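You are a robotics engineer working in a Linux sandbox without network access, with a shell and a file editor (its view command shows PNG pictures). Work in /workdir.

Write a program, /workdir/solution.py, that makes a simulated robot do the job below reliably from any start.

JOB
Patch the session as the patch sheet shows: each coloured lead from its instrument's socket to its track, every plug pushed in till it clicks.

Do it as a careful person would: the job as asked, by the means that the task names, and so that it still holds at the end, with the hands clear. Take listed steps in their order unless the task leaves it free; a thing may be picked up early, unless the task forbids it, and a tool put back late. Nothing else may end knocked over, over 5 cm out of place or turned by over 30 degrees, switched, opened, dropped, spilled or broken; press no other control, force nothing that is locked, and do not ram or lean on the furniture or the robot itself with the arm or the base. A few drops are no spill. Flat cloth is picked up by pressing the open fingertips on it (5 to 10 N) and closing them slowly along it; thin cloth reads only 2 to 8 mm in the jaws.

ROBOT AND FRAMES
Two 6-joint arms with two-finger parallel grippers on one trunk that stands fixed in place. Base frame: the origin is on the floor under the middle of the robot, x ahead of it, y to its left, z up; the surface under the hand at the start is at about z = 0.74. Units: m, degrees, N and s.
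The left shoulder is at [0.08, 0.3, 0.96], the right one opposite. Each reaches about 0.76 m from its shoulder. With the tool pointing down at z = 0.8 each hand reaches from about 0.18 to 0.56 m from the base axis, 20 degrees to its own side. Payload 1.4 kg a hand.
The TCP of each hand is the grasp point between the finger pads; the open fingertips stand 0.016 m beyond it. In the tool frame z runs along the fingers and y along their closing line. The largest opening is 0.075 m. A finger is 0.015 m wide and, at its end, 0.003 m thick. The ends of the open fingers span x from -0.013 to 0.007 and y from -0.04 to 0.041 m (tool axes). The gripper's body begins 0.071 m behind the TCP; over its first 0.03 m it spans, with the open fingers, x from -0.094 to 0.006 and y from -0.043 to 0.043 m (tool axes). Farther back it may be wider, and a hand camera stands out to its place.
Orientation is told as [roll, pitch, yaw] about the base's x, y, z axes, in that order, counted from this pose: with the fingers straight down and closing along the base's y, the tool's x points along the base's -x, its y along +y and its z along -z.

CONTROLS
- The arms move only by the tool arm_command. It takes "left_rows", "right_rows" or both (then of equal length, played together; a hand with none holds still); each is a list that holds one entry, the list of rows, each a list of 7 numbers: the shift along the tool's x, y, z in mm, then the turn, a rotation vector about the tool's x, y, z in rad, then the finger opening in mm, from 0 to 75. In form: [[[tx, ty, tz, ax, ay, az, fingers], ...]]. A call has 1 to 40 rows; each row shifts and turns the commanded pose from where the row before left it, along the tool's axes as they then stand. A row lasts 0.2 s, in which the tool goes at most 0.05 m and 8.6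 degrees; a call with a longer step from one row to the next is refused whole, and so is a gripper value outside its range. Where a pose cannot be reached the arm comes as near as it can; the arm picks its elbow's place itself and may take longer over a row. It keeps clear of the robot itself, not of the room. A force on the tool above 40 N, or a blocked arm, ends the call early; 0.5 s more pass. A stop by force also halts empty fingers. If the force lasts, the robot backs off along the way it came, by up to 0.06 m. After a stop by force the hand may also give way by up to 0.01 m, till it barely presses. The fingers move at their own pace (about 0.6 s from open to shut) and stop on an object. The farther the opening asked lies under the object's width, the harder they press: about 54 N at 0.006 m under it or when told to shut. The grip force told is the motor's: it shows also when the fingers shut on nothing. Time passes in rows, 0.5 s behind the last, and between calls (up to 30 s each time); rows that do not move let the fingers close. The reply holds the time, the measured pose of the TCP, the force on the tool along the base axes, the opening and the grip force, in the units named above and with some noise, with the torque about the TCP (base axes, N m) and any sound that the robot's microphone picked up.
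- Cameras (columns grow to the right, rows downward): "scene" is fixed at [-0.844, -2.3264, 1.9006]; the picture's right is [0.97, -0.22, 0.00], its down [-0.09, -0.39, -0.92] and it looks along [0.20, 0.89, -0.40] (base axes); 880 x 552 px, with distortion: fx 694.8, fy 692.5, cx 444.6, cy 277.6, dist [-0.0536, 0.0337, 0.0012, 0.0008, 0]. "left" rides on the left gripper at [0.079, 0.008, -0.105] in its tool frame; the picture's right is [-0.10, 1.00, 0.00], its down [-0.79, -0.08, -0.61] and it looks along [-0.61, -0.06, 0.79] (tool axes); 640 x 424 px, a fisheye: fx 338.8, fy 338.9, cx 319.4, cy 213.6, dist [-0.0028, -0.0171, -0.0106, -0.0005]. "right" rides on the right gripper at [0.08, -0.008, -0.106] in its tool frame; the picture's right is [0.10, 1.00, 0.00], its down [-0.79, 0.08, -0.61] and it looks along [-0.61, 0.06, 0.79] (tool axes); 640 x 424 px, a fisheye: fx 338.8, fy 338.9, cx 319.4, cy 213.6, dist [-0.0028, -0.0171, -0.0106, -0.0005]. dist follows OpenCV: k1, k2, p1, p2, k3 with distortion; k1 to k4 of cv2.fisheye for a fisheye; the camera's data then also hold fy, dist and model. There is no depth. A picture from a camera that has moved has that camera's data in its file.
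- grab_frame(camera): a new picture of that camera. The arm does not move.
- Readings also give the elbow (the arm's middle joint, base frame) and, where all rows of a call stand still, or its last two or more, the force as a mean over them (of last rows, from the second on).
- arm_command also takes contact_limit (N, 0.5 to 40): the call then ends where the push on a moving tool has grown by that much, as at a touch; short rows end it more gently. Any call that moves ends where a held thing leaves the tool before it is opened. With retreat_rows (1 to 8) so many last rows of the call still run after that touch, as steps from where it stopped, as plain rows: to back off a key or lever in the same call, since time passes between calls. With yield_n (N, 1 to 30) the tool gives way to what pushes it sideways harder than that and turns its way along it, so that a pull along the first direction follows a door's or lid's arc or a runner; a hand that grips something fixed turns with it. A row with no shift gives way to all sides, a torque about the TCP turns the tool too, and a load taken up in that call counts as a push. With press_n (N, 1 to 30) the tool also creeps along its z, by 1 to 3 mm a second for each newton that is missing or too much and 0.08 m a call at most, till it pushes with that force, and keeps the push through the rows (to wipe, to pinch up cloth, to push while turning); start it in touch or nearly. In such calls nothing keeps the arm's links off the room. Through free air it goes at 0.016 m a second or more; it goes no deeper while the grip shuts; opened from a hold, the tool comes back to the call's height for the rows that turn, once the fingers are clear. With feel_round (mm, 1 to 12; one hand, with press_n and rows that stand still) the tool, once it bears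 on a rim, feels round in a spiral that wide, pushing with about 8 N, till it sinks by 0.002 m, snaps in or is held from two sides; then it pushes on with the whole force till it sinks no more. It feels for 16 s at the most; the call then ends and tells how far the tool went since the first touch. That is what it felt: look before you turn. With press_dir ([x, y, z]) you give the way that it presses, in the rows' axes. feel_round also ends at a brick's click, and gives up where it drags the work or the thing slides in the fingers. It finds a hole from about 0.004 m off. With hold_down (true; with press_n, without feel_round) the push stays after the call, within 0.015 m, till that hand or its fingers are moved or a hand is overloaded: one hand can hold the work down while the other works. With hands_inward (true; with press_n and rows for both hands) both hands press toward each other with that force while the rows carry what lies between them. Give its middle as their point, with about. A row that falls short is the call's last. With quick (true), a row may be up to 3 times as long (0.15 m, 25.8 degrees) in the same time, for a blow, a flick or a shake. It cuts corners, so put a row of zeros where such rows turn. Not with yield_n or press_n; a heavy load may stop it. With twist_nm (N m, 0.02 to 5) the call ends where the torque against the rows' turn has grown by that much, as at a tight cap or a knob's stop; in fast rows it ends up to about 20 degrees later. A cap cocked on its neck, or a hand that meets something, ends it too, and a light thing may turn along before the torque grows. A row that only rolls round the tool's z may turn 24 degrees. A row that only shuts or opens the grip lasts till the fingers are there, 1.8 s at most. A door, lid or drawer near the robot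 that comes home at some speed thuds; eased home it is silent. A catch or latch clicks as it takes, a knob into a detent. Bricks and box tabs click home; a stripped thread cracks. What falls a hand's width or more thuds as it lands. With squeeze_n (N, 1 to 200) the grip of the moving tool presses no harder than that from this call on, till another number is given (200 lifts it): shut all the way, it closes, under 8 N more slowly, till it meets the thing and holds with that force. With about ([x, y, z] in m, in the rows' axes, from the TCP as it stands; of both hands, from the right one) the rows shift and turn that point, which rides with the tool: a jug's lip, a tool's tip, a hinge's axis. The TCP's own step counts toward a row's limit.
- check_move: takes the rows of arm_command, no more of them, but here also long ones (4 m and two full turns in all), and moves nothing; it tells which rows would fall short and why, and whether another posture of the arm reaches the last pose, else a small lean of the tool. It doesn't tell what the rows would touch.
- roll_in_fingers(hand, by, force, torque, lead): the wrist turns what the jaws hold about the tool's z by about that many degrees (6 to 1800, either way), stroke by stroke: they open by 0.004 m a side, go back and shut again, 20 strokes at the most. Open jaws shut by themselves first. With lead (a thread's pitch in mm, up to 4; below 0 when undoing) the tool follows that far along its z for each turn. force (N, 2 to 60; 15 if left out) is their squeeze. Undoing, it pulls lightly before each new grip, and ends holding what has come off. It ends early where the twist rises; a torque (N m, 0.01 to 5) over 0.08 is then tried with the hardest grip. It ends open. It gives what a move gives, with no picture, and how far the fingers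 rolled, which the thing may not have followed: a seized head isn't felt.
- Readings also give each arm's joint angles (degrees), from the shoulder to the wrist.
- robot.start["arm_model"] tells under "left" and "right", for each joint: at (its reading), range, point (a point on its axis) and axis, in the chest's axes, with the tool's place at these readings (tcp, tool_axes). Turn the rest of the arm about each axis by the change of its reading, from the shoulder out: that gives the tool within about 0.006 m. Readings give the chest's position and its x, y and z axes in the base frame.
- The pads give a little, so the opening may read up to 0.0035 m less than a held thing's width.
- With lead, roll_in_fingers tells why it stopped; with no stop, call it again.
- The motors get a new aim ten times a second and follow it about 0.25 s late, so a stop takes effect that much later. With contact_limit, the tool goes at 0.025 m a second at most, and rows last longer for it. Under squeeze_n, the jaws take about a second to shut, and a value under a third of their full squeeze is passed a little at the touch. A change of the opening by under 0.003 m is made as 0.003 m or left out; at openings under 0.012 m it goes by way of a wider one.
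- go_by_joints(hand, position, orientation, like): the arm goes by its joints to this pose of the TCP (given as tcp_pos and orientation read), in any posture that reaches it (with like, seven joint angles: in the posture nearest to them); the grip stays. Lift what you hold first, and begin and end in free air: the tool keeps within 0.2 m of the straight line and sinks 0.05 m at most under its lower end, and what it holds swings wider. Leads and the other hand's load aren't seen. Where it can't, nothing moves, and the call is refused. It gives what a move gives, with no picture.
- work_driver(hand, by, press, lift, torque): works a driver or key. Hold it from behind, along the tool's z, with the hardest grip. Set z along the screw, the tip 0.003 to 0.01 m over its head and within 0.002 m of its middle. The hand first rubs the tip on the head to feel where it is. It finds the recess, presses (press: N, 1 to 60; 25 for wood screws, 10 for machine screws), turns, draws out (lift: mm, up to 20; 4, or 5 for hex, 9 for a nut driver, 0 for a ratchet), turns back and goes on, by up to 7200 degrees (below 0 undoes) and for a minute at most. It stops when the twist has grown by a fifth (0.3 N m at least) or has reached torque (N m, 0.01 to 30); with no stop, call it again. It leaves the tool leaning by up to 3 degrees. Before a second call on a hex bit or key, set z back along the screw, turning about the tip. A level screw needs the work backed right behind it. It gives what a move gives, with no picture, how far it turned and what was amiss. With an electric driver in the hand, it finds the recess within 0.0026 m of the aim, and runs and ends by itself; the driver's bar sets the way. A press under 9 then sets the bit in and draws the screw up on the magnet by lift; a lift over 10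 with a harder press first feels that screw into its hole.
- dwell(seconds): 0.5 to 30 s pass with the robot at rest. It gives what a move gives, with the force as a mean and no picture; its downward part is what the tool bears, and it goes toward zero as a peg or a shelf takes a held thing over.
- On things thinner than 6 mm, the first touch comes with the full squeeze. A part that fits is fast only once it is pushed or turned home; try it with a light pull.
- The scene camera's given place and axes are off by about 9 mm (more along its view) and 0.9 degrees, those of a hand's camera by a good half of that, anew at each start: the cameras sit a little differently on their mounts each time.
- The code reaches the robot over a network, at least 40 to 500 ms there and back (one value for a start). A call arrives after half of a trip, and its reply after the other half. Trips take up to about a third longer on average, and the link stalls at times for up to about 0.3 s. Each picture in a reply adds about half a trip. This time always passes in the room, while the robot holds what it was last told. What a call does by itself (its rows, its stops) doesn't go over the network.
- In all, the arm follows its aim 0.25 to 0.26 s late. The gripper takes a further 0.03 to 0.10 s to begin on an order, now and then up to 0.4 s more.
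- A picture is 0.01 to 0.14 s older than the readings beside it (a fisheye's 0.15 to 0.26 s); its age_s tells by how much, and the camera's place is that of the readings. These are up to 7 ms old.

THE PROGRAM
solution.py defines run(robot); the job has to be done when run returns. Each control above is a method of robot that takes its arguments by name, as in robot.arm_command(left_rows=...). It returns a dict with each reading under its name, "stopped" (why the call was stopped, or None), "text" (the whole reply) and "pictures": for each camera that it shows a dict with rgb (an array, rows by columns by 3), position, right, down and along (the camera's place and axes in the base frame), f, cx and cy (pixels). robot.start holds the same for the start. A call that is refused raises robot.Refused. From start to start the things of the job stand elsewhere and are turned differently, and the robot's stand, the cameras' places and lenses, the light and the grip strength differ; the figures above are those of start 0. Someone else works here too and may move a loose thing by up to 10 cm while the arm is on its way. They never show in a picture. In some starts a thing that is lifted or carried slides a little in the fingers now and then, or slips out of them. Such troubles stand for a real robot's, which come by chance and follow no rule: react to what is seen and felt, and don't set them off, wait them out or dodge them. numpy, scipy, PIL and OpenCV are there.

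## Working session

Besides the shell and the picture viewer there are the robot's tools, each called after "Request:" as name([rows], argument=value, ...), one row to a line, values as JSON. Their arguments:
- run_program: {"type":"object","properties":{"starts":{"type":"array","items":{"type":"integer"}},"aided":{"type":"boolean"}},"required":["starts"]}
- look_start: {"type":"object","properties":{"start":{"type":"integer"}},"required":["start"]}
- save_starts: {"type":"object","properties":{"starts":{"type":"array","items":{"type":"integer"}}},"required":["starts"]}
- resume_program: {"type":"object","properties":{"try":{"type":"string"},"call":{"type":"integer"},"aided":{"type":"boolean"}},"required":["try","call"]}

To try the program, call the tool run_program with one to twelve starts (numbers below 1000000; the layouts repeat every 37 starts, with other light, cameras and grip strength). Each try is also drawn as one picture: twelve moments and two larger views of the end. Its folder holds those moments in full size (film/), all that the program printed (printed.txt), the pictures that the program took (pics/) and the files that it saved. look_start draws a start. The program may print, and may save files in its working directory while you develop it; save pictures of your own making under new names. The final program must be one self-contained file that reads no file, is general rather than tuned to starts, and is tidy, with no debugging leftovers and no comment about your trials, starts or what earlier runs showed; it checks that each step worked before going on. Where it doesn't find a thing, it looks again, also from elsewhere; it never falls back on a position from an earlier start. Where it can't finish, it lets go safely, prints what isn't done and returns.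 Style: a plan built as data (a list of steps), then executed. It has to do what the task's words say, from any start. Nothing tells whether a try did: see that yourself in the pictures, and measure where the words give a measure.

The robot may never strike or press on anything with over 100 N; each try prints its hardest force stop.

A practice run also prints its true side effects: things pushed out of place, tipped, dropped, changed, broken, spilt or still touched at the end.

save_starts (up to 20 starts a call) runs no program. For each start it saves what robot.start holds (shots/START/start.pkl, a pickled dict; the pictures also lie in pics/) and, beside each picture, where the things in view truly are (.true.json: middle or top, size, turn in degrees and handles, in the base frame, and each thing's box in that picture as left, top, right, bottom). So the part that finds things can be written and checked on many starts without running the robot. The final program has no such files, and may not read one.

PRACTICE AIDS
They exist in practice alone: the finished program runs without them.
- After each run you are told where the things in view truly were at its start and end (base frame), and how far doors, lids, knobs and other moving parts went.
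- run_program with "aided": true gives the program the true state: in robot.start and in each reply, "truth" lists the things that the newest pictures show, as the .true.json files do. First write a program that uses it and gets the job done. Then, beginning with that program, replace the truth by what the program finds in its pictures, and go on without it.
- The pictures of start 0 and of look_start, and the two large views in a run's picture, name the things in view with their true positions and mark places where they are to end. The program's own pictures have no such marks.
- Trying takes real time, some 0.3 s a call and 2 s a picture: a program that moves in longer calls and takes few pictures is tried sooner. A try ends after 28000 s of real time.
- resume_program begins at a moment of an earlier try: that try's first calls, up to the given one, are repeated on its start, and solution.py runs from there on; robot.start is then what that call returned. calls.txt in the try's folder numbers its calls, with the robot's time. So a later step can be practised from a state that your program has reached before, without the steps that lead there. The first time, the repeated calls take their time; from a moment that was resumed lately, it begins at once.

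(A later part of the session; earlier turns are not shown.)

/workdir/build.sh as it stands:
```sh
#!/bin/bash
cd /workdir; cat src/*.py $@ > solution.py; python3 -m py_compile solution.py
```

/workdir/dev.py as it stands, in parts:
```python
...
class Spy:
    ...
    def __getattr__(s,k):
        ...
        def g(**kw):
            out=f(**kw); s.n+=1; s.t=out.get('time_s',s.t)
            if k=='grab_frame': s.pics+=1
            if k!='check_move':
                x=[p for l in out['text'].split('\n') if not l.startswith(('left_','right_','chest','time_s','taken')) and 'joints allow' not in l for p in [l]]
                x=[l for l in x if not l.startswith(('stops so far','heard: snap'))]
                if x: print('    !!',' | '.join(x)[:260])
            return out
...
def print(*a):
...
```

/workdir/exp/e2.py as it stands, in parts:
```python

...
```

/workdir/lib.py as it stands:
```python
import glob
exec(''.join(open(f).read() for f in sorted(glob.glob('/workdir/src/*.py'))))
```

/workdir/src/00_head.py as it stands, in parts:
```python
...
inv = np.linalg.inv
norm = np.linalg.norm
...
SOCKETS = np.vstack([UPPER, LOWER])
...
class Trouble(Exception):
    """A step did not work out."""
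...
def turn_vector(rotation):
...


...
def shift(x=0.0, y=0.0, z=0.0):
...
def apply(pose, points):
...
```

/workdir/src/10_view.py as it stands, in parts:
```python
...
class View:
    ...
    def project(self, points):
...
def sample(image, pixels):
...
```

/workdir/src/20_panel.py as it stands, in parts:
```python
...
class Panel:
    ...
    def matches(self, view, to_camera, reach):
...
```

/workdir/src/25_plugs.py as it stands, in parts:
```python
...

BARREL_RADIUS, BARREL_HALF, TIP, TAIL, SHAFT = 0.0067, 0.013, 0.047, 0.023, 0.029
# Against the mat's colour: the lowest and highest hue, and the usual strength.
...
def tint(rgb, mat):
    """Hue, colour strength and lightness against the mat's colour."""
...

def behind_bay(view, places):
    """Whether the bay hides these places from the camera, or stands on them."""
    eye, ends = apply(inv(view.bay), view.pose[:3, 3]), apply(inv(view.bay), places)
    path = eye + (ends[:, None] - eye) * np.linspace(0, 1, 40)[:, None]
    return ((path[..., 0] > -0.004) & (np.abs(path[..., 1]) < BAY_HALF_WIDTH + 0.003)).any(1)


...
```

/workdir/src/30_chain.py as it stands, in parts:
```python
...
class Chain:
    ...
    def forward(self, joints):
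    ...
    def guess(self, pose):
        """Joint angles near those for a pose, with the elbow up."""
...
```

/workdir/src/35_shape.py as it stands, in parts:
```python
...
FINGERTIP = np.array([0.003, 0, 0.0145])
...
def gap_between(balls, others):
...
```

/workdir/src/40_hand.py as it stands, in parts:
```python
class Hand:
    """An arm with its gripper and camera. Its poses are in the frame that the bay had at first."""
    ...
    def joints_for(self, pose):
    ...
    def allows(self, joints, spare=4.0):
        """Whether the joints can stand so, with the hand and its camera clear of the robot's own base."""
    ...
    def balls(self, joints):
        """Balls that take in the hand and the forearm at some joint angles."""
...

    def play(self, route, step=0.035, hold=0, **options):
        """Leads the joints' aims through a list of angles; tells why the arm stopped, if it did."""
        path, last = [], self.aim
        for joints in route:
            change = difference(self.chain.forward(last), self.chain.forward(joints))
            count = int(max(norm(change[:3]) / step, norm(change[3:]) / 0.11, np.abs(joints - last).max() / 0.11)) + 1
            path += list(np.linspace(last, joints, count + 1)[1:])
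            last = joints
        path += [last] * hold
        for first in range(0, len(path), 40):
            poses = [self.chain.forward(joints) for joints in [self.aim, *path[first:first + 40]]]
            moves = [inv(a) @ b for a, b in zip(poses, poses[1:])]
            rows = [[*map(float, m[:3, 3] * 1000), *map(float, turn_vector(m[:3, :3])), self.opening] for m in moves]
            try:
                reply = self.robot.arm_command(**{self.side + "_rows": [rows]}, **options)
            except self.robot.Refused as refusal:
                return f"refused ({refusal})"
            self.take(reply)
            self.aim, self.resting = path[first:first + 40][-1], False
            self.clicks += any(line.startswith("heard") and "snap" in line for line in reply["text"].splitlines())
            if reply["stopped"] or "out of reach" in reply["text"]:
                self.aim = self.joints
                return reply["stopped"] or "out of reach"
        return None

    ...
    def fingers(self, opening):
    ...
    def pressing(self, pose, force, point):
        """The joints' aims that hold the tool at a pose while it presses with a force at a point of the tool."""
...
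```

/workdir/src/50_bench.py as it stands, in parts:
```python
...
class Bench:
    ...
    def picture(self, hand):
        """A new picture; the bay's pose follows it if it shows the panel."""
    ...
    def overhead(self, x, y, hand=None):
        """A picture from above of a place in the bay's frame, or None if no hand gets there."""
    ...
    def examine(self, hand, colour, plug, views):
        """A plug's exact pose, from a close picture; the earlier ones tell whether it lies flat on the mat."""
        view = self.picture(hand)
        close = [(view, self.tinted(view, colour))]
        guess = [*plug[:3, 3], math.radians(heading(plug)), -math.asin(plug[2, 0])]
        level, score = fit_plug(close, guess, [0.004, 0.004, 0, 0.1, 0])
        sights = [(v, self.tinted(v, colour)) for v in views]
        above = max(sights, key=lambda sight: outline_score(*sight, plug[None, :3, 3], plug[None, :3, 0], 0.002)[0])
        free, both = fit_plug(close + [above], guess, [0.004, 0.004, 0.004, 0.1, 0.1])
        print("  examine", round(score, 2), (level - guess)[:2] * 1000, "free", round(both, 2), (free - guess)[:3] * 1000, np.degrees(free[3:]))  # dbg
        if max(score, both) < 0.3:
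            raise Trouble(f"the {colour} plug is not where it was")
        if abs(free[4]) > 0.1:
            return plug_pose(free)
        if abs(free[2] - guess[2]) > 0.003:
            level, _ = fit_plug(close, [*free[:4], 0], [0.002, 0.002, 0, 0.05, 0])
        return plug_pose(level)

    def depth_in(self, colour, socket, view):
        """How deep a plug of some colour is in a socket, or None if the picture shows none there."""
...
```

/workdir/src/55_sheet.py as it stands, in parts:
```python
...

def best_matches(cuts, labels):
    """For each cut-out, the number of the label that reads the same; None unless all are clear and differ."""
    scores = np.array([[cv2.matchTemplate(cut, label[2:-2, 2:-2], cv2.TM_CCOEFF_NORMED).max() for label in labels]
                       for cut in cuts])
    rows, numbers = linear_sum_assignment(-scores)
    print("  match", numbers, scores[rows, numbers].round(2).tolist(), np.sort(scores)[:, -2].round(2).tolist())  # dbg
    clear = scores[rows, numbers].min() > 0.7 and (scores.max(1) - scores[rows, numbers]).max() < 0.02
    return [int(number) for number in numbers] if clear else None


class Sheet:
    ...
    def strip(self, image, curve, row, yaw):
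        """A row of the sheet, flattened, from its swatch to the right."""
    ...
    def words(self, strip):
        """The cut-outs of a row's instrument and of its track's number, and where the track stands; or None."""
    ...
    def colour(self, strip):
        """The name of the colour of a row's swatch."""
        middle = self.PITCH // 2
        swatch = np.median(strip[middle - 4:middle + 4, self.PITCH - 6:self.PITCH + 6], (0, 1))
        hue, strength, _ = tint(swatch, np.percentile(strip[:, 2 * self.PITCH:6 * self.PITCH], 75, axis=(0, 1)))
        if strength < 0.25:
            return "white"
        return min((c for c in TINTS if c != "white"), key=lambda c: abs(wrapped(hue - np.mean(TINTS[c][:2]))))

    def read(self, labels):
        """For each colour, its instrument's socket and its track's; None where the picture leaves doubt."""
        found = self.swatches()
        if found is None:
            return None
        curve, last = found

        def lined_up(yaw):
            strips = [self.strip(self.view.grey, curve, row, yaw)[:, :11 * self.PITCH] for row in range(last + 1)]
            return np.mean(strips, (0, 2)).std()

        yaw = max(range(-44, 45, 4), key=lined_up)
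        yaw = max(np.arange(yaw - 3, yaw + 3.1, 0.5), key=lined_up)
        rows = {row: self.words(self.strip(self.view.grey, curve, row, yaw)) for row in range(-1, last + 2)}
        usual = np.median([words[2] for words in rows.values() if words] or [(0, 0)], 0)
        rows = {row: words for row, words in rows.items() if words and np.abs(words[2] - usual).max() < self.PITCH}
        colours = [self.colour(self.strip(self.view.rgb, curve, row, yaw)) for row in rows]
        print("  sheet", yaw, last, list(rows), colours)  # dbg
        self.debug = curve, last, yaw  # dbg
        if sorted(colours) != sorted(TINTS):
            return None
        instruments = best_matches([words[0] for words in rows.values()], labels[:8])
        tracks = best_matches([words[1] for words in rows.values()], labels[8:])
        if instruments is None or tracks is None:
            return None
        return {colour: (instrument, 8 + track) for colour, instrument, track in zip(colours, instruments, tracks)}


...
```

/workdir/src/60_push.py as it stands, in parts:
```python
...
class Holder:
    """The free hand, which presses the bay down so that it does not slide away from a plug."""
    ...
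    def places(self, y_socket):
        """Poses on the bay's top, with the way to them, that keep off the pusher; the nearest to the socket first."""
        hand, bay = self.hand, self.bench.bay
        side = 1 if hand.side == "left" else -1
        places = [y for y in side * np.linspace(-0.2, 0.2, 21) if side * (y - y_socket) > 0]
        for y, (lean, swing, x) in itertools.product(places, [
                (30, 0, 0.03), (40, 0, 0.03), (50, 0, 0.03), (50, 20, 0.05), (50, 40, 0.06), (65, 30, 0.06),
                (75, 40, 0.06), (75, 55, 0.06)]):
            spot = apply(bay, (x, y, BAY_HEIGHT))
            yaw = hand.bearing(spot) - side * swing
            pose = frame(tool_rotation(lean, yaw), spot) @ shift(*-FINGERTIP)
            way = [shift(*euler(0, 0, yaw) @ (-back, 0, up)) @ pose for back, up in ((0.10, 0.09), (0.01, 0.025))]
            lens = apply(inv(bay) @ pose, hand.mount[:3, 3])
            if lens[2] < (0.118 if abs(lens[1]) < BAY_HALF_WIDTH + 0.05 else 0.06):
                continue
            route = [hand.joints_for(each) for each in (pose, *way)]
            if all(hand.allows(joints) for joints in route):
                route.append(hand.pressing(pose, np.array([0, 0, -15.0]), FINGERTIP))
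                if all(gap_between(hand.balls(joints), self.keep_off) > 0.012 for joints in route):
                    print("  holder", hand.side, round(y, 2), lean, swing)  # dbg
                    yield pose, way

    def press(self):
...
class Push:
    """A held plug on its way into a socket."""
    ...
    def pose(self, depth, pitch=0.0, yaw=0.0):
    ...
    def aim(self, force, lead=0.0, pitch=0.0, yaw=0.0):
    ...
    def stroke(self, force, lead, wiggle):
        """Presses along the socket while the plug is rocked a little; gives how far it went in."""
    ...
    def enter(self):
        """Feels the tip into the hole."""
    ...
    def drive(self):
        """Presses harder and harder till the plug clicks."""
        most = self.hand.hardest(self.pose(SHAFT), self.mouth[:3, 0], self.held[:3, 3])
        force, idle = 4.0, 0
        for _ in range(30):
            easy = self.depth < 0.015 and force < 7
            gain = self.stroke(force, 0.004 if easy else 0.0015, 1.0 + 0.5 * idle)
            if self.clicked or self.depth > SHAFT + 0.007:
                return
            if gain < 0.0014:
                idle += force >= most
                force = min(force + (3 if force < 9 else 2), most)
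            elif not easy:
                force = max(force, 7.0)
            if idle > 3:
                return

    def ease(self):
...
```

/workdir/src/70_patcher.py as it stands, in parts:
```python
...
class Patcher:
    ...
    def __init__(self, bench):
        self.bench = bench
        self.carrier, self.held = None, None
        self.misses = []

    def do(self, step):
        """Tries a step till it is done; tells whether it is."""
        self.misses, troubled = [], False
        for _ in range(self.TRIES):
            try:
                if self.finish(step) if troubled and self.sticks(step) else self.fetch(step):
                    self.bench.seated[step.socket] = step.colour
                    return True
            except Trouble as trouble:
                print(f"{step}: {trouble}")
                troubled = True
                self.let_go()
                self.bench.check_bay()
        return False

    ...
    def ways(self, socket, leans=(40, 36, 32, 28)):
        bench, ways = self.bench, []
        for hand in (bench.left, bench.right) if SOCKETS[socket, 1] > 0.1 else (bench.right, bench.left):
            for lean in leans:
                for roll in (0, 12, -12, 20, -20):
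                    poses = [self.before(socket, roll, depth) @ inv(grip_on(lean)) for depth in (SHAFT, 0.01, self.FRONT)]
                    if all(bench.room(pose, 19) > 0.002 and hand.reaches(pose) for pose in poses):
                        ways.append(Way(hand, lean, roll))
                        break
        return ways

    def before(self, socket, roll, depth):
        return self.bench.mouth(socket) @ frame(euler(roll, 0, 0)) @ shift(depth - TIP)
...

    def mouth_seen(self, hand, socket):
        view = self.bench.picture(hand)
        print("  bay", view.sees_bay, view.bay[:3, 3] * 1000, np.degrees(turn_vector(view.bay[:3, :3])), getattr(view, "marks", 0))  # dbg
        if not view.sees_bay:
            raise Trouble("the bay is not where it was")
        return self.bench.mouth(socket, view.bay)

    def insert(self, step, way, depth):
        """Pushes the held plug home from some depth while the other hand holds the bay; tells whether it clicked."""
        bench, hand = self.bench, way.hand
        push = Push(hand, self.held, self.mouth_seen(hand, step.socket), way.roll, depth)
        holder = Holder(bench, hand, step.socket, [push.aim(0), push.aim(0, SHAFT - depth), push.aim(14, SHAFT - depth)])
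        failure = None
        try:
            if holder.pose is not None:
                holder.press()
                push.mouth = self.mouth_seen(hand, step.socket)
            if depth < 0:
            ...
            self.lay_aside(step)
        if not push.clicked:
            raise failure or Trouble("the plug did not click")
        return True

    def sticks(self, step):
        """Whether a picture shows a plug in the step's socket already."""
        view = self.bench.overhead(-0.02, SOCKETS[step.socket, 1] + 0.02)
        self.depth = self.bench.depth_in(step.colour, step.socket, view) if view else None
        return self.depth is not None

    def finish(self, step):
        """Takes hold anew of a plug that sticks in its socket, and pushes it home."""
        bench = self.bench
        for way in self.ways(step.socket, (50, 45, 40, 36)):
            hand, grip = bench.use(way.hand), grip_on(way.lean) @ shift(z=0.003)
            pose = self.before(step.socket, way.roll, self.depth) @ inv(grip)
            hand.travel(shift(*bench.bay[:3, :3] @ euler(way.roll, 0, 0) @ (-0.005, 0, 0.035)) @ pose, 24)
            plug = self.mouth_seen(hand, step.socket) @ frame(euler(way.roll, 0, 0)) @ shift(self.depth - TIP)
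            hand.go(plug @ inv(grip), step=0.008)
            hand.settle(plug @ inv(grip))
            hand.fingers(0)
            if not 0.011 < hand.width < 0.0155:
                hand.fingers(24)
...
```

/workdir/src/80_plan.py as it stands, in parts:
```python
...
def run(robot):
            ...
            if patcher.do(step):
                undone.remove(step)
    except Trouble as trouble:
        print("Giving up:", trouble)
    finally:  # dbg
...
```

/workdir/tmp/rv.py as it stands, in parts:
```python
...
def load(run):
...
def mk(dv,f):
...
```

View /workdir/tmp/o.png

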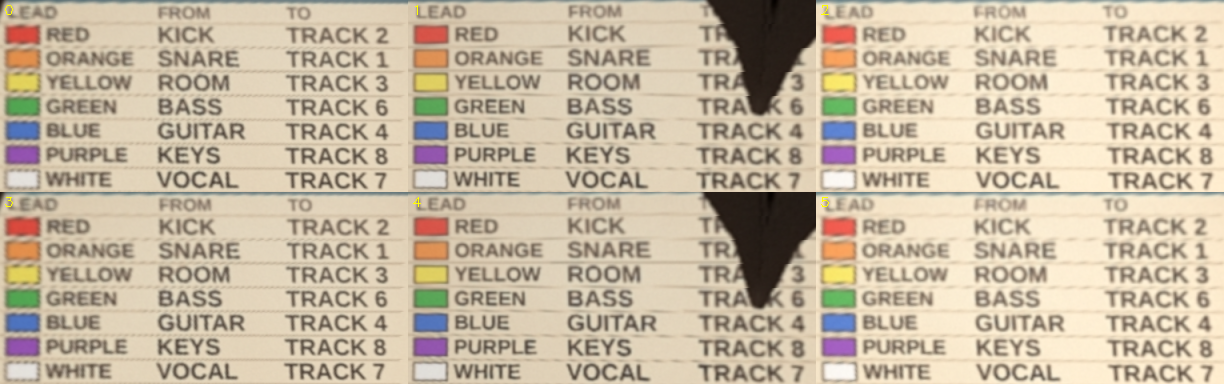

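```bash
cd /workdir && python3 - <<'EOF'
p='src/55_sheet.py'; s=open(p).read()
s=s.replace('''def best_matches(cuts, labels):
    """For each cut-out, the number of the label that reads the same; None unless all are clear and differ."""
    scores = np.array([[cv2.matchTemplate(cut, label[2:-2, 2:-2], cv2.TM_CCOEFF_NORMED).max() for label in labels]
                       for cut in cuts])
''','''def resemblance(cut, label):
    """How alike two pieces of lettering are, if one may be stretched a little."""
    height, width = cut.shape
    sizes = itertools.product(range(width - 2, width + 3), range(height - 2, height + 3))
    return max(cv2.matchTemplate(cv2.resize(cut, size), label[2:-2, 2:-2], cv2.TM_CCOEFF_NORMED).max() for size in sizes)


def best_matches(cuts, labels):
    """For each cut-out, the number of the label that reads the same; None unless all are clear and differ."""
    scores = np.array([[resemblance(cut, label) for label in labels] for cut in cuts], float)
''')
s=s.replace('''        """The name of the colour of a row's swatch."""
        middle = self.PITCH // 2
        swatch = np.median(strip[middle - 4:middle + 4, self.PITCH - 6:self.PITCH + 6], (0, 1))
        hue, strength, _ = tint(swatch, np.percentile(strip[:, 2 * self.PITCH:6 * self.PITCH], 75, axis=(0, 1)))
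        if strength < 0.25:
            return "white"
''','''        """The name of the colour of a row's swatch, or None where there is none."""
        middle = self.PITCH // 2
        swatch = strip[middle - 5:middle + 5, self.PITCH - 10:self.PITCH + 10].reshape(-1, 3)
        hue, strength, light = tint(swatch, np.percentile(strip[:, 2 * self.PITCH:6 * self.PITCH], 75, axis=(0, 1)))
        if np.median(strength) < 0.25:
            return "white" if np.percentile(light, 10) > 0.9 else None
        hue = hue[np.argsort(hue)[len(hue) // 2]]
''')
s=s.replace("hue = hue[np.argsort(hue)[len(hue) // 2]]","hue = np.angle(np.exp(1j * np.radians(hue)).mean(), deg=True)")
s=s.replace('''        rows = {row: self.words(self.strip(self.view.grey, curve, row, yaw)) for row in range(-1, last + 2)}
        usual = np.median([words[2] for words in rows.values() if words] or [(0, 0)], 0)
        rows = {row: words for row, words in rows.items() if words and np.abs(words[2] - usual).max() < self.PITCH}
        colours = [self.colour(self.strip(self.view.rgb, curve, row, yaw)) for row in rows]
        print("  sheet", yaw, last, list(rows), colours)  # dbg
''','''        rows = [(self.colour(self.strip(self.view.rgb, curve, row, yaw)),
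                 self.words(self.strip(self.view.grey, curve, row, yaw))) for row in range(-1, last + 2)]
        rows = [(colour, *words) for colour, words in rows if colour and words]
        usual = np.median([row[3] for row in rows] or [(0, 0)], 0)
        rows = [row for row in rows if np.abs(row[3] - usual).max() < self.PITCH]
        colours = [row[0] for row in rows]
        print("  sheet", yaw, last, colours)  # dbg
''')
s=s.replace("[words[0] for words in rows.values()]","[row[1] for row in rows]").replace("[words[1] for words in rows.values()]","[row[2] for row in rows]")
s=s.replace("scores[rows, numbers].min() > 0.7 and","scores[rows, numbers].min() > 0.6 and")
open(p,'w').write(s)
EOF
python3 tmp/d5.py 020 019
```

```text
  sheet -2.5 5 ['red', 'orange', 'yellow', 'green', 'blue', 'purple', 'white']
  match [0 1 3 4 5 6 7] [0.94, 0.84, 0.88, 0.9, 0.75, 0.88, 0.83] [0.56, 0.4, 0.48, 0.39, 0.34, 0.46, 0.5]
  match [1 0 2 5 3 7 6] [0.94, 0.95, 0.95, 0.93, 0.98, 0.92, 0.95] [0.82, 0.78, 0.77, 0.85, 0.72, 0.81, 0.67]
020 43 True 0.8
  sheet -1.5 5 ['yellow', 'green', 'blue', 'purple', 'white']
020 45 None 0.28
  sheet -2.0 5 ['red', 'orange', 'yellow', 'green', 'blue', 'purple', 'white']
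  match [0 1 3 4 5 6 7] [0.92, 0.8, 0.88, 0.9, 0.72, 0.9, 0.85] [0.55, 0.34, 0.47, 0.41, 0.31, 0.46, 0.52]
  match [1 0 2 5 3 7 6] [0.86, 0.92, 0.89, 0.9, 0.98, 0.94, 0.96] [0.86, 0.74, 0.8, 0.83, 0.74, 0.82, 0.68]
020 47 True 0.8
  sheet -3.0 5 ['red', 'orange', 'yellow', 'green', 'blue', 'purple', 'white']
  match [0 1 3 4 5 6 7] [0.94, 0.82, 0.88, 0.9, 0.75, 0.89, 0.83] [0.58, 0.39, 0.45, 0.42, 0.32, 0.44, 0.48]
  match [1 0 2 5 3 7 6] [0.95, 0.97, 0.91, 0.9, 0.98, 0.87, 0.94] [0.81, 0.77, 0.76, 0.84, 0.72, 0.76, 0.66]
019 43 True 0.81
  sheet -1.5 5 ['yellow', 'green', 'blue', 'purple', 'white']
019 45 None 0.28
  sheet -2.0 5 ['red', 'orange', 'yellow', 'green', 'blue', 'purple', 'white']
  match [0 1 3 4 5 6 7] [0.94, 0.83, 0.9, 0.93, 0.81, 0.93, 0.84] [0.56, 0.41, 0.49, 0.45, 0.35, 0.49, 0.49]
  match [1 0 2 5 3 7 6] [0.92, 0.96, 0.92, 0.93, 0.98, 0.92, 0.95] [0.88, 0.77, 0.84, 0.87, 0.74, 0.82, 0.68]
019 47 True 0.82
```

```bash
cd /workdir && python3 - <<'EOF'
def sub(p,a,b,n=1):
    s=open(p).read(); assert a in s,(p,a[:60]); open(p,'w').write(s.replace(a,b))
sub('src/25_plugs.py','''def behind_bay(view, places):''','''def slide_of(view, plug):
    """How far a held plug has slid, in its own axes, as the rim of its rear end shows; zero if it has not."""
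    lab = cv2.cvtColor(cv2.GaussianBlur(view.rgb / np.float32(255), (0, 0), 0.7), cv2.COLOR_RGB2Lab)
    angles, rear = np.radians(np.arange(0, 360, 7.5)), np.array([-BARREL_HALF, 0, 0])
    rim = np.c_[0 * angles, np.cos(angles), np.sin(angles)]
    sight = rear - apply(inv(plug), view.pose[:3, 3])
    ahead, aside, up = (a.reshape(-1, 1) for a in np.meshgrid(*[np.linspace(-most, most, count) for most, count in
                                                                ((0.015, 11), (0.0008, 5), (0.008, 41))]))
    slides = ahead * sight / sight[0] + aside * (0, 1, 0) + up * (0, 0, 1)
    inner, outer = (sample(lab, view.project(apply(plug, slides[:, None] + rear + rim * radius)))
                    for radius in (RIM_RADIUS - 0.0004, RIM_RADIUS + 0.0004))
    scores = np.sqrt(norm(inner - outer, axis=2)).mean(1)
    unmoved = (np.abs(ahead[:, 0]) < 0.007) & (np.abs(up[:, 0]) < 0.001)
    print("  slide", slides[scores.argmax()] * 1000, round(float(scores.max()), 2), round(float(scores[unmoved].max()), 2))  # dbg
    if scores.max() < 1.08 * scores[unmoved].max():
        return np.zeros(3)
    return slides[scores > 0.96 * scores.max()].mean(0) * (1, 0, 1)


def behind_bay(view, places):''')
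sub('src/25_plugs.py','BARREL_RADIUS, BARREL_HALF, TIP, TAIL, SHAFT = 0.0067, 0.013, 0.047, 0.023, 0.029','BARREL_RADIUS, RIM_RADIUS, BARREL_HALF, TIP, TAIL, SHAFT = 0.0067, 0.0071, 0.013, 0.047, 0.023, 0.029')
EOF
cat > tmp/d2.py <<'EOF'
exec(open('tmp/rv.py').read())
for run in sys.argv[1:]:
    d,o,files=load(run)
    log=open(d+'/log.txt').read().splitlines()
    for dv,f in zip(o['views'],files):
        if dv['held'] is not None and 'mouth_seen' in dv['tag'] and 'finish' not in dv['tag']:
            v=mk(dv,f); print(dv['n'],end=''); b=slide_of(v,v.tool@v.held)
            if b.any(): print('     ->',b*1000)
EOF
python3 tmp/d2.py 020 | paste - - 
```

```text
69  slide [-3.   0.2  1.3] 3.11 3.11	74  slide [0.  0.4 0.4] 2.96 2.96
143  slide [0.  0.4 0. ] 3.2 3.2	148  slide [0.  0.4 0. ] 3.29 3.29
183  slide [ 6.  -0.5 -1.4] 3.4 3.4	188  slide [ 6.  -0.5 -1.4] 3.1 3.1
219  slide [12.   0.9 -1. ] 2.99 1.92	     -> [13.3  0.  -1.3]
224  slide [12.   0.9 -1. ] 3.06 1.94	     -> [14.   0.  -1.5]
286  slide [0.  0.4 0.8] 3.18 3.18	291  slide [0.  0.4 0.8] 3.17 3.17
322  slide [ 3.   0.6 -0.2] 3.31 3.31	327  slide [0.  0.4 0.8] 3.41 3.41
358  slide [-3.   0.2  1. ] 3.9 3.9	363  slide [-3.   0.2  1. ] 3.9 3.9
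393  slide [ 6.  -0.5 -0.9] 2.91 2.91	416  slide [0.  0.  0.4] 3.5 3.5
440  slide [0.  0.  0.8] 3.48 3.48	463  slide [0.  0.  0.4] 3.3 3.3
486  slide [0. 0. 0.] 3.46 3.46	509  slide [0. 0. 0.] 3.37 3.37
532  slide [0. 0. 0.] 3.71 3.71	555  slide [ 3.  -0.3 -0.1] 3.4 3.4
578  slide [-3.  -0.1  3.3] 3.63 2.87	     -> [-3.2  0.   3.4]
583  slide [-3.  -0.1  3.3] 3.63 2.83	     -> [-2.7  0.   3.3]
617  slide [ 3.  -0.3 -1.3] 3.85 3.85	622  slide [ 3.  -0.3 -1.3] 3.74 3.74
658  slide [ 3.   0.2 -0.9] 3.28 3.28	663  slide [ 3.   0.2 -0.9] 3.37 3.37
695  slide [0. 0. 0.] 3.84 3.84	700  slide [-3.  -0.1  0.5] 3.87 3.87
726  slide [-6.  -0.1  1.1] 3.16 3.16	731  slide [-6.  -0.1  1.5] 2.99 2.99
760  slide [-3.   0.2  0.1] 3.55 3.55	765  slide [-3.   0.2  0.1] 3.53 3.53
790  slide [ 3.   0.6 -1.3] 3.19 3.19	795  slide [ 3.   0.6 -1.3] 3.04 3.04
837  slide [12.   0.9 -1.1] 3.05 2.1	     -> [12.9  0.  -1.4]
842  slide [12.   0.9 -1.1] 2.82 2.0	     -> [11.3  0.  -1.1]
```

```bash
cd /workdir && cat > tmp/ed.py <<'EOF'
def sub(p,a,b,n=1):
    p='/workdir/src/'+p; s=open(p).read(); assert s.count(a)>=1,(p,a[:60]); open(p,'w').write(s.replace(a,b))
EOF
python3 - <<'EOF'
exec(open('/workdir/tmp/ed.py').read())
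sub('25_plugs.py','''    slides = ahead * sight / sight[0] + aside * (0, 1, 0) + up * (0, 0, 1)
''','''    away, across = ahead * sight / sight[0], aside * (0, 1, 0) + up * (0, 0, 1)
    slides = away + across
''')
sub('25_plugs.py','''    return slides[scores > 0.96 * scores.max()].mean(0) * (1, 0, 1)''','''    return (0.7 * away + across)[scores > 0.96 * scores.max()].mean(0) * (1, 0, 1)''')
sub('40_hand.py','''    def play(self, route, step=0.035, hold=0, **options):''','''    def rows(self, path):
        """The argument that takes the arm from its aim through a list of joint angles."""
        poses = [self.chain.forward(joints) for joints in [self.aim, *path]]
        moves = [inv(a) @ b for a, b in zip(poses, poses[1:])]
        rows = [[*map(float, m[:3, 3] * 1000), *map(float, turn_vector(m[:3, :3])), self.opening] for m in moves]
        return {self.side + "_rows": [rows]}

    def clears(self, route):
        """Whether the robot would go a route without meeting itself."""
        try:
            return "fall short" not in self.robot.check_move(**self.rows(route))["text"]
        except self.robot.Refused:
            return False

    def play(self, route, step=0.035, hold=0):''')
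sub('40_hand.py','''            poses = [self.chain.forward(joints) for joints in [self.aim, *path[first:first + 40]]]
            moves = [inv(a) @ b for a, b in zip(poses, poses[1:])]
            rows = [[*map(float, m[:3, 3] * 1000), *map(float, turn_vector(m[:3, :3])), self.opening] for m in moves]
            try:
                reply = self.robot.arm_command(**{self.side + "_rows": [rows]}, **options)
''','''            try:
                reply = self.robot.arm_command(**self.rows(path[first:first + 40]))
''')
sub('60_push.py','''            route = [hand.joints_for(each) for each in (pose, *way)]
            if all(hand.allows(joints) for joints in route):
                route.append(hand.pressing(pose, np.array([0, 0, -15.0]), FINGERTIP))
                if all(gap_between(hand.balls(joints), self.keep_off) > 0.012 for joints in route):
                    print("  holder", hand.side, round(y, 2), lean, swing)  # dbg
                    yield pose, way
''','''            route = [hand.joints_for(each) for each in (*way, pose)]
            if all(hand.allows(joints) for joints in route):
                route.append(hand.pressing(pose, np.array([0, 0, -15.0]), FINGERTIP))
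                gap = min(gap_between(hand.balls(joints), self.keep_off) for joints in route)
                if gap > 0.012:
                    print("  holder", hand.side, round(y, 2), lean, swing, round(gap, 3))  # dbg
                if gap > 0.012 and hand.clears(route):
                    yield pose, way
''')
sub('60_push.py','''        force, idle = 4.0, 0
        for _ in range(30):
            easy = self.depth < 0.015 and force < 7
            gain = self.stroke(force, 0.004 if easy else 0.0015, 1.0 + 0.5 * idle)
            if self.clicked or self.depth > SHAFT + 0.007:
                return
            if gain < 0.0014:
                idle += force >= most
                force = min(force + (3 if force < 9 else 2), most)
            elif not easy:
                force = max(force, 7.0)
            if idle > 3:
                return
''','''        force, depths = 4.0, []
        for _ in range(36):
            easy = self.depth < 0.014 and force < 7
            gain = self.stroke(force, 0.004 if easy else 0.0015, min(1.0 + 0.2 * len(depths), 2.0))
            depths += [self.depth] * (force >= most)
            stuck = len(depths) > 4 and depths[-1] - depths[-5] < 0.001
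            if self.clicked or stuck or self.depth > SHAFT + 0.009:
                return
            if gain < 0.002:
                force = min(force + 3, most)
            if self.depth > 0.014:
                force = max(force, 8.0)
''')
sub('50_bench.py','''        if abs(free[2] - guess[2]) > 0.003:''','''        if not -0.0055 < free[2] - guess[2] < 0.003:''')
sub('70_patcher.py','''        self.misses = []

    def do(self, step):
        """Tries a step till it is done; tells whether it is."""
        self.misses, troubled = [], False
''','''        self.misses, self.barred = [], None

    def do(self, step, troubled=False):
        """Tries a step till it is done; tells whether it is."""
        self.misses, self.barred = [], None
''')
sub('70_patcher.py','''            for lean in leans:
''','''            for lean in leans if hand is not self.barred else ():
''')
s=open('/workdir/src/70_patcher.py').read()
a=s.index('    def mouth_seen('); b=s.index('        except Trouble as trouble:\n            failure')
s=s[:a]+'''    def mouth_seen(self, hand, socket, loose=False):
        """A socket's pose in a new picture, which also shows whether a loose plug has slid in the fingers."""
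        bench = self.bench
        view = bench.picture(hand)
        print("  bay", view.sees_bay, view.bay[:3, 3] * 1000, np.degrees(turn_vector(view.bay[:3, :3])), getattr(view, "marks", 0))  # dbg
        if not view.sees_bay and len(bench.panel.matches(view, inv(view.pose) @ bench.bay, 0.005)[0]) < 3:
            raise Trouble("the bay is not where it was")
        if loose:
            self.held = self.held @ shift(*slide_of(view, view.tool @ self.held))
        return bench.mouth(socket, view.bay)

    def insert(self, step, way, depth):
        """Pushes the held plug home from some depth while the other hand holds the bay; tells whether it is home."""
        bench, hand = self.bench, way.hand
        mouth = self.mouth_seen(hand, step.socket, depth < 0)
        push = Push(hand, self.held, mouth, way.roll, depth)
        holder = Holder(bench, hand, step.socket, [push.aim(0), push.aim(0, SHAFT - depth), push.aim(14, SHAFT - depth)])
        failure = None
        try:
            if holder.pose is None:
                self.barred = hand
                raise Trouble("the free hand cannot hold the bay")
            holder.press()
            push.mouth, push.held = self.mouth_seen(hand, step.socket, depth < 0), self.held
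            if depth < 0:
                push.enter()
            push.drive()
'''+s[b:]
s=s.replace('''        if not push.clicked:
            raise failure''','''        was_home = failure is None and depth > SHAFT - 0.002 and push.depth < depth + 0.003
        if not (push.clicked or was_home):
            raise failure''')
s=s.replace('''    def sticks(self, step):
        """Whether a picture shows a plug in the step's socket already."""
        view = self.bench.overhead(-0.02, SOCKETS[step.socket, 1] + 0.02)
        self.depth = self.bench.depth_in(step.colour, step.socket, view) if view else None
        return self.depth is not None
''','''    def sticks(self, step):
        """Whether a picture shows a plug in the step's socket already."""
        view = self.bench.overhead(-0.02, SOCKETS[step.socket, 1] + 0.02)
        self.depth = self.bench.depth_in(step.colour, step.socket, view) if view else None
        return self.depth is not None

    def inspect(self, steps):
        """Looks along the bay; gives the steps whose plug is not seen fully home."""
        doubtful = list(steps)
        for y in (0.13, 0.0, -0.13, 0.065, -0.065, 0.19, -0.19):
            near = [step for step in steps if abs(SOCKETS[step.socket, 1] - y) < 0.11]  # dbg
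            view = self.bench.overhead(-0.02, y)
            for step in near if view else ():
                if (self.bench.depth_in(step.colour, step.socket, view) or 0) > SHAFT - 0.003 and step in doubtful:
                    doubtful.remove(step)
        print("inspect", doubtful)  # dbg
        return doubtful
''')
open('/workdir/src/70_patcher.py','w').write(s)
sub('80_plan.py','''                undone.remove(step)
''','''                undone.remove(step)
        patcher.inspect(plan)
''')
EOF
cat >> dev.py <<'EOF'
_clears=Hand.clears
def clears(self,route):
    ok=_clears(self,route)
    if not ok: print('    check_move says no')
    return ok
Hand.clears=clears
EOF
python3 - <<'EOF'
s=open('/workdir/dev.py').read()
s=s.replace("""            if k!='check_move':
""","""            if k=='check_move': print('    CM',out['text'][:200].replace('\\n',' | '))
            if k!='check_move':
""")
open('/workdir/dev.py','w').write(s)
EOF
./build.sh dev.py; sed -n '/def insert/,/def sticks/p' src/70_patcher.py
```

```text
    def insert(self, step, way, depth):
        """Pushes the held plug home from some depth while the other hand holds the bay; tells whether it is home."""
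        bench, hand = self.bench, way.hand
        mouth = self.mouth_seen(hand, step.socket, depth < 0)
        push = Push(hand, self.held, mouth, way.roll, depth)
        holder = Holder(bench, hand, step.socket, [push.aim(0), push.aim(0, SHAFT - depth), push.aim(14, SHAFT - depth)])
        failure = None
        try:
            if holder.pose is None:
                self.barred = hand
                raise Trouble("the free hand cannot hold the bay")
            holder.press()
            push.mouth, push.held = self.mouth_seen(hand, step.socket, depth < 0), self.held
            if depth < 0:
                push.enter()
            push.drive()
        except Trouble as trouble:
            failure = trouble
        push.ease()
        holder.leave()
        if push.depth > 0.012 or hand.width < 0.01:
            self.carrier = None
            hand.fingers(21)
            pose = hand.pose
            hand.go(shift(*push.mouth[:3, :3] @ euler(way.roll, 0, 0) @ (-0.012, 0, 0.05)) @ pose, step=0.012)
        else:
            self.move(step.colour, [push.pose(self.FRONT) @ self.held], 0.006)
            self.lay_aside(step)
        was_home = failure is None and depth > SHAFT - 0.002 and push.depth < depth + 0.003
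        if not (push.clicked or was_home):
            raise failure or Trouble("the plug did not click")
        return True

    def sticks(self, step):
```

```bash
cd /workdir && grep -n -B2 -A6 check_move exp/e2.py | head -30; grep -rh "NEW" runs/00*/printed.txt | cut -c1-200 | head -5
python3 - <<'EOF'
exec(open('/workdir/tmp/ed.py').read())
sub('70_patcher.py','''            for lean in leans if hand is not self.barred else ():
''','''            for lean in leans:
''')
sub('70_patcher.py','''                        break
        return ways
''','''                        break
        return [way for way in ways if way.hand is not self.barred] or ways
''')
EOF
./build.sh dev.py
```

```text
12-            for N in (A,T):
13-                d=inv(P)@N;P=N; rows.append([*map(float,d[:3,3]*1000),*map(float,turn_vector(d[:3,:3])),75])
14:            t=robot.check_move(right_rows=[rows])['text']
15-            m=re.findall(r'row 2: ([^;)]*); short by ([\d.]+)',t)
16-            x=0.15+float(m[0][1]) if m else 0.15
17-            body=bool(m) and 'body' in m[0][0]
18-            s+=' %.3f%s%s'%(x,'b' if body else ' ','!' if 'row 1' in t else ' '); out.append((lean,z,yaw,y,x,body,'row 1' in t))
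19-        print(lean,z,yaw,s)
20-    pickle.dump((out,robot.start['arm_model']),open('o.pkl','wb'))
```

```bash
cd /workdir && sed -i 's/return "fall short" not in self.robot/return "short by" not in self.robot/' src/40_hand.py && ./build.sh dev.py
```

```text
(no output)
```

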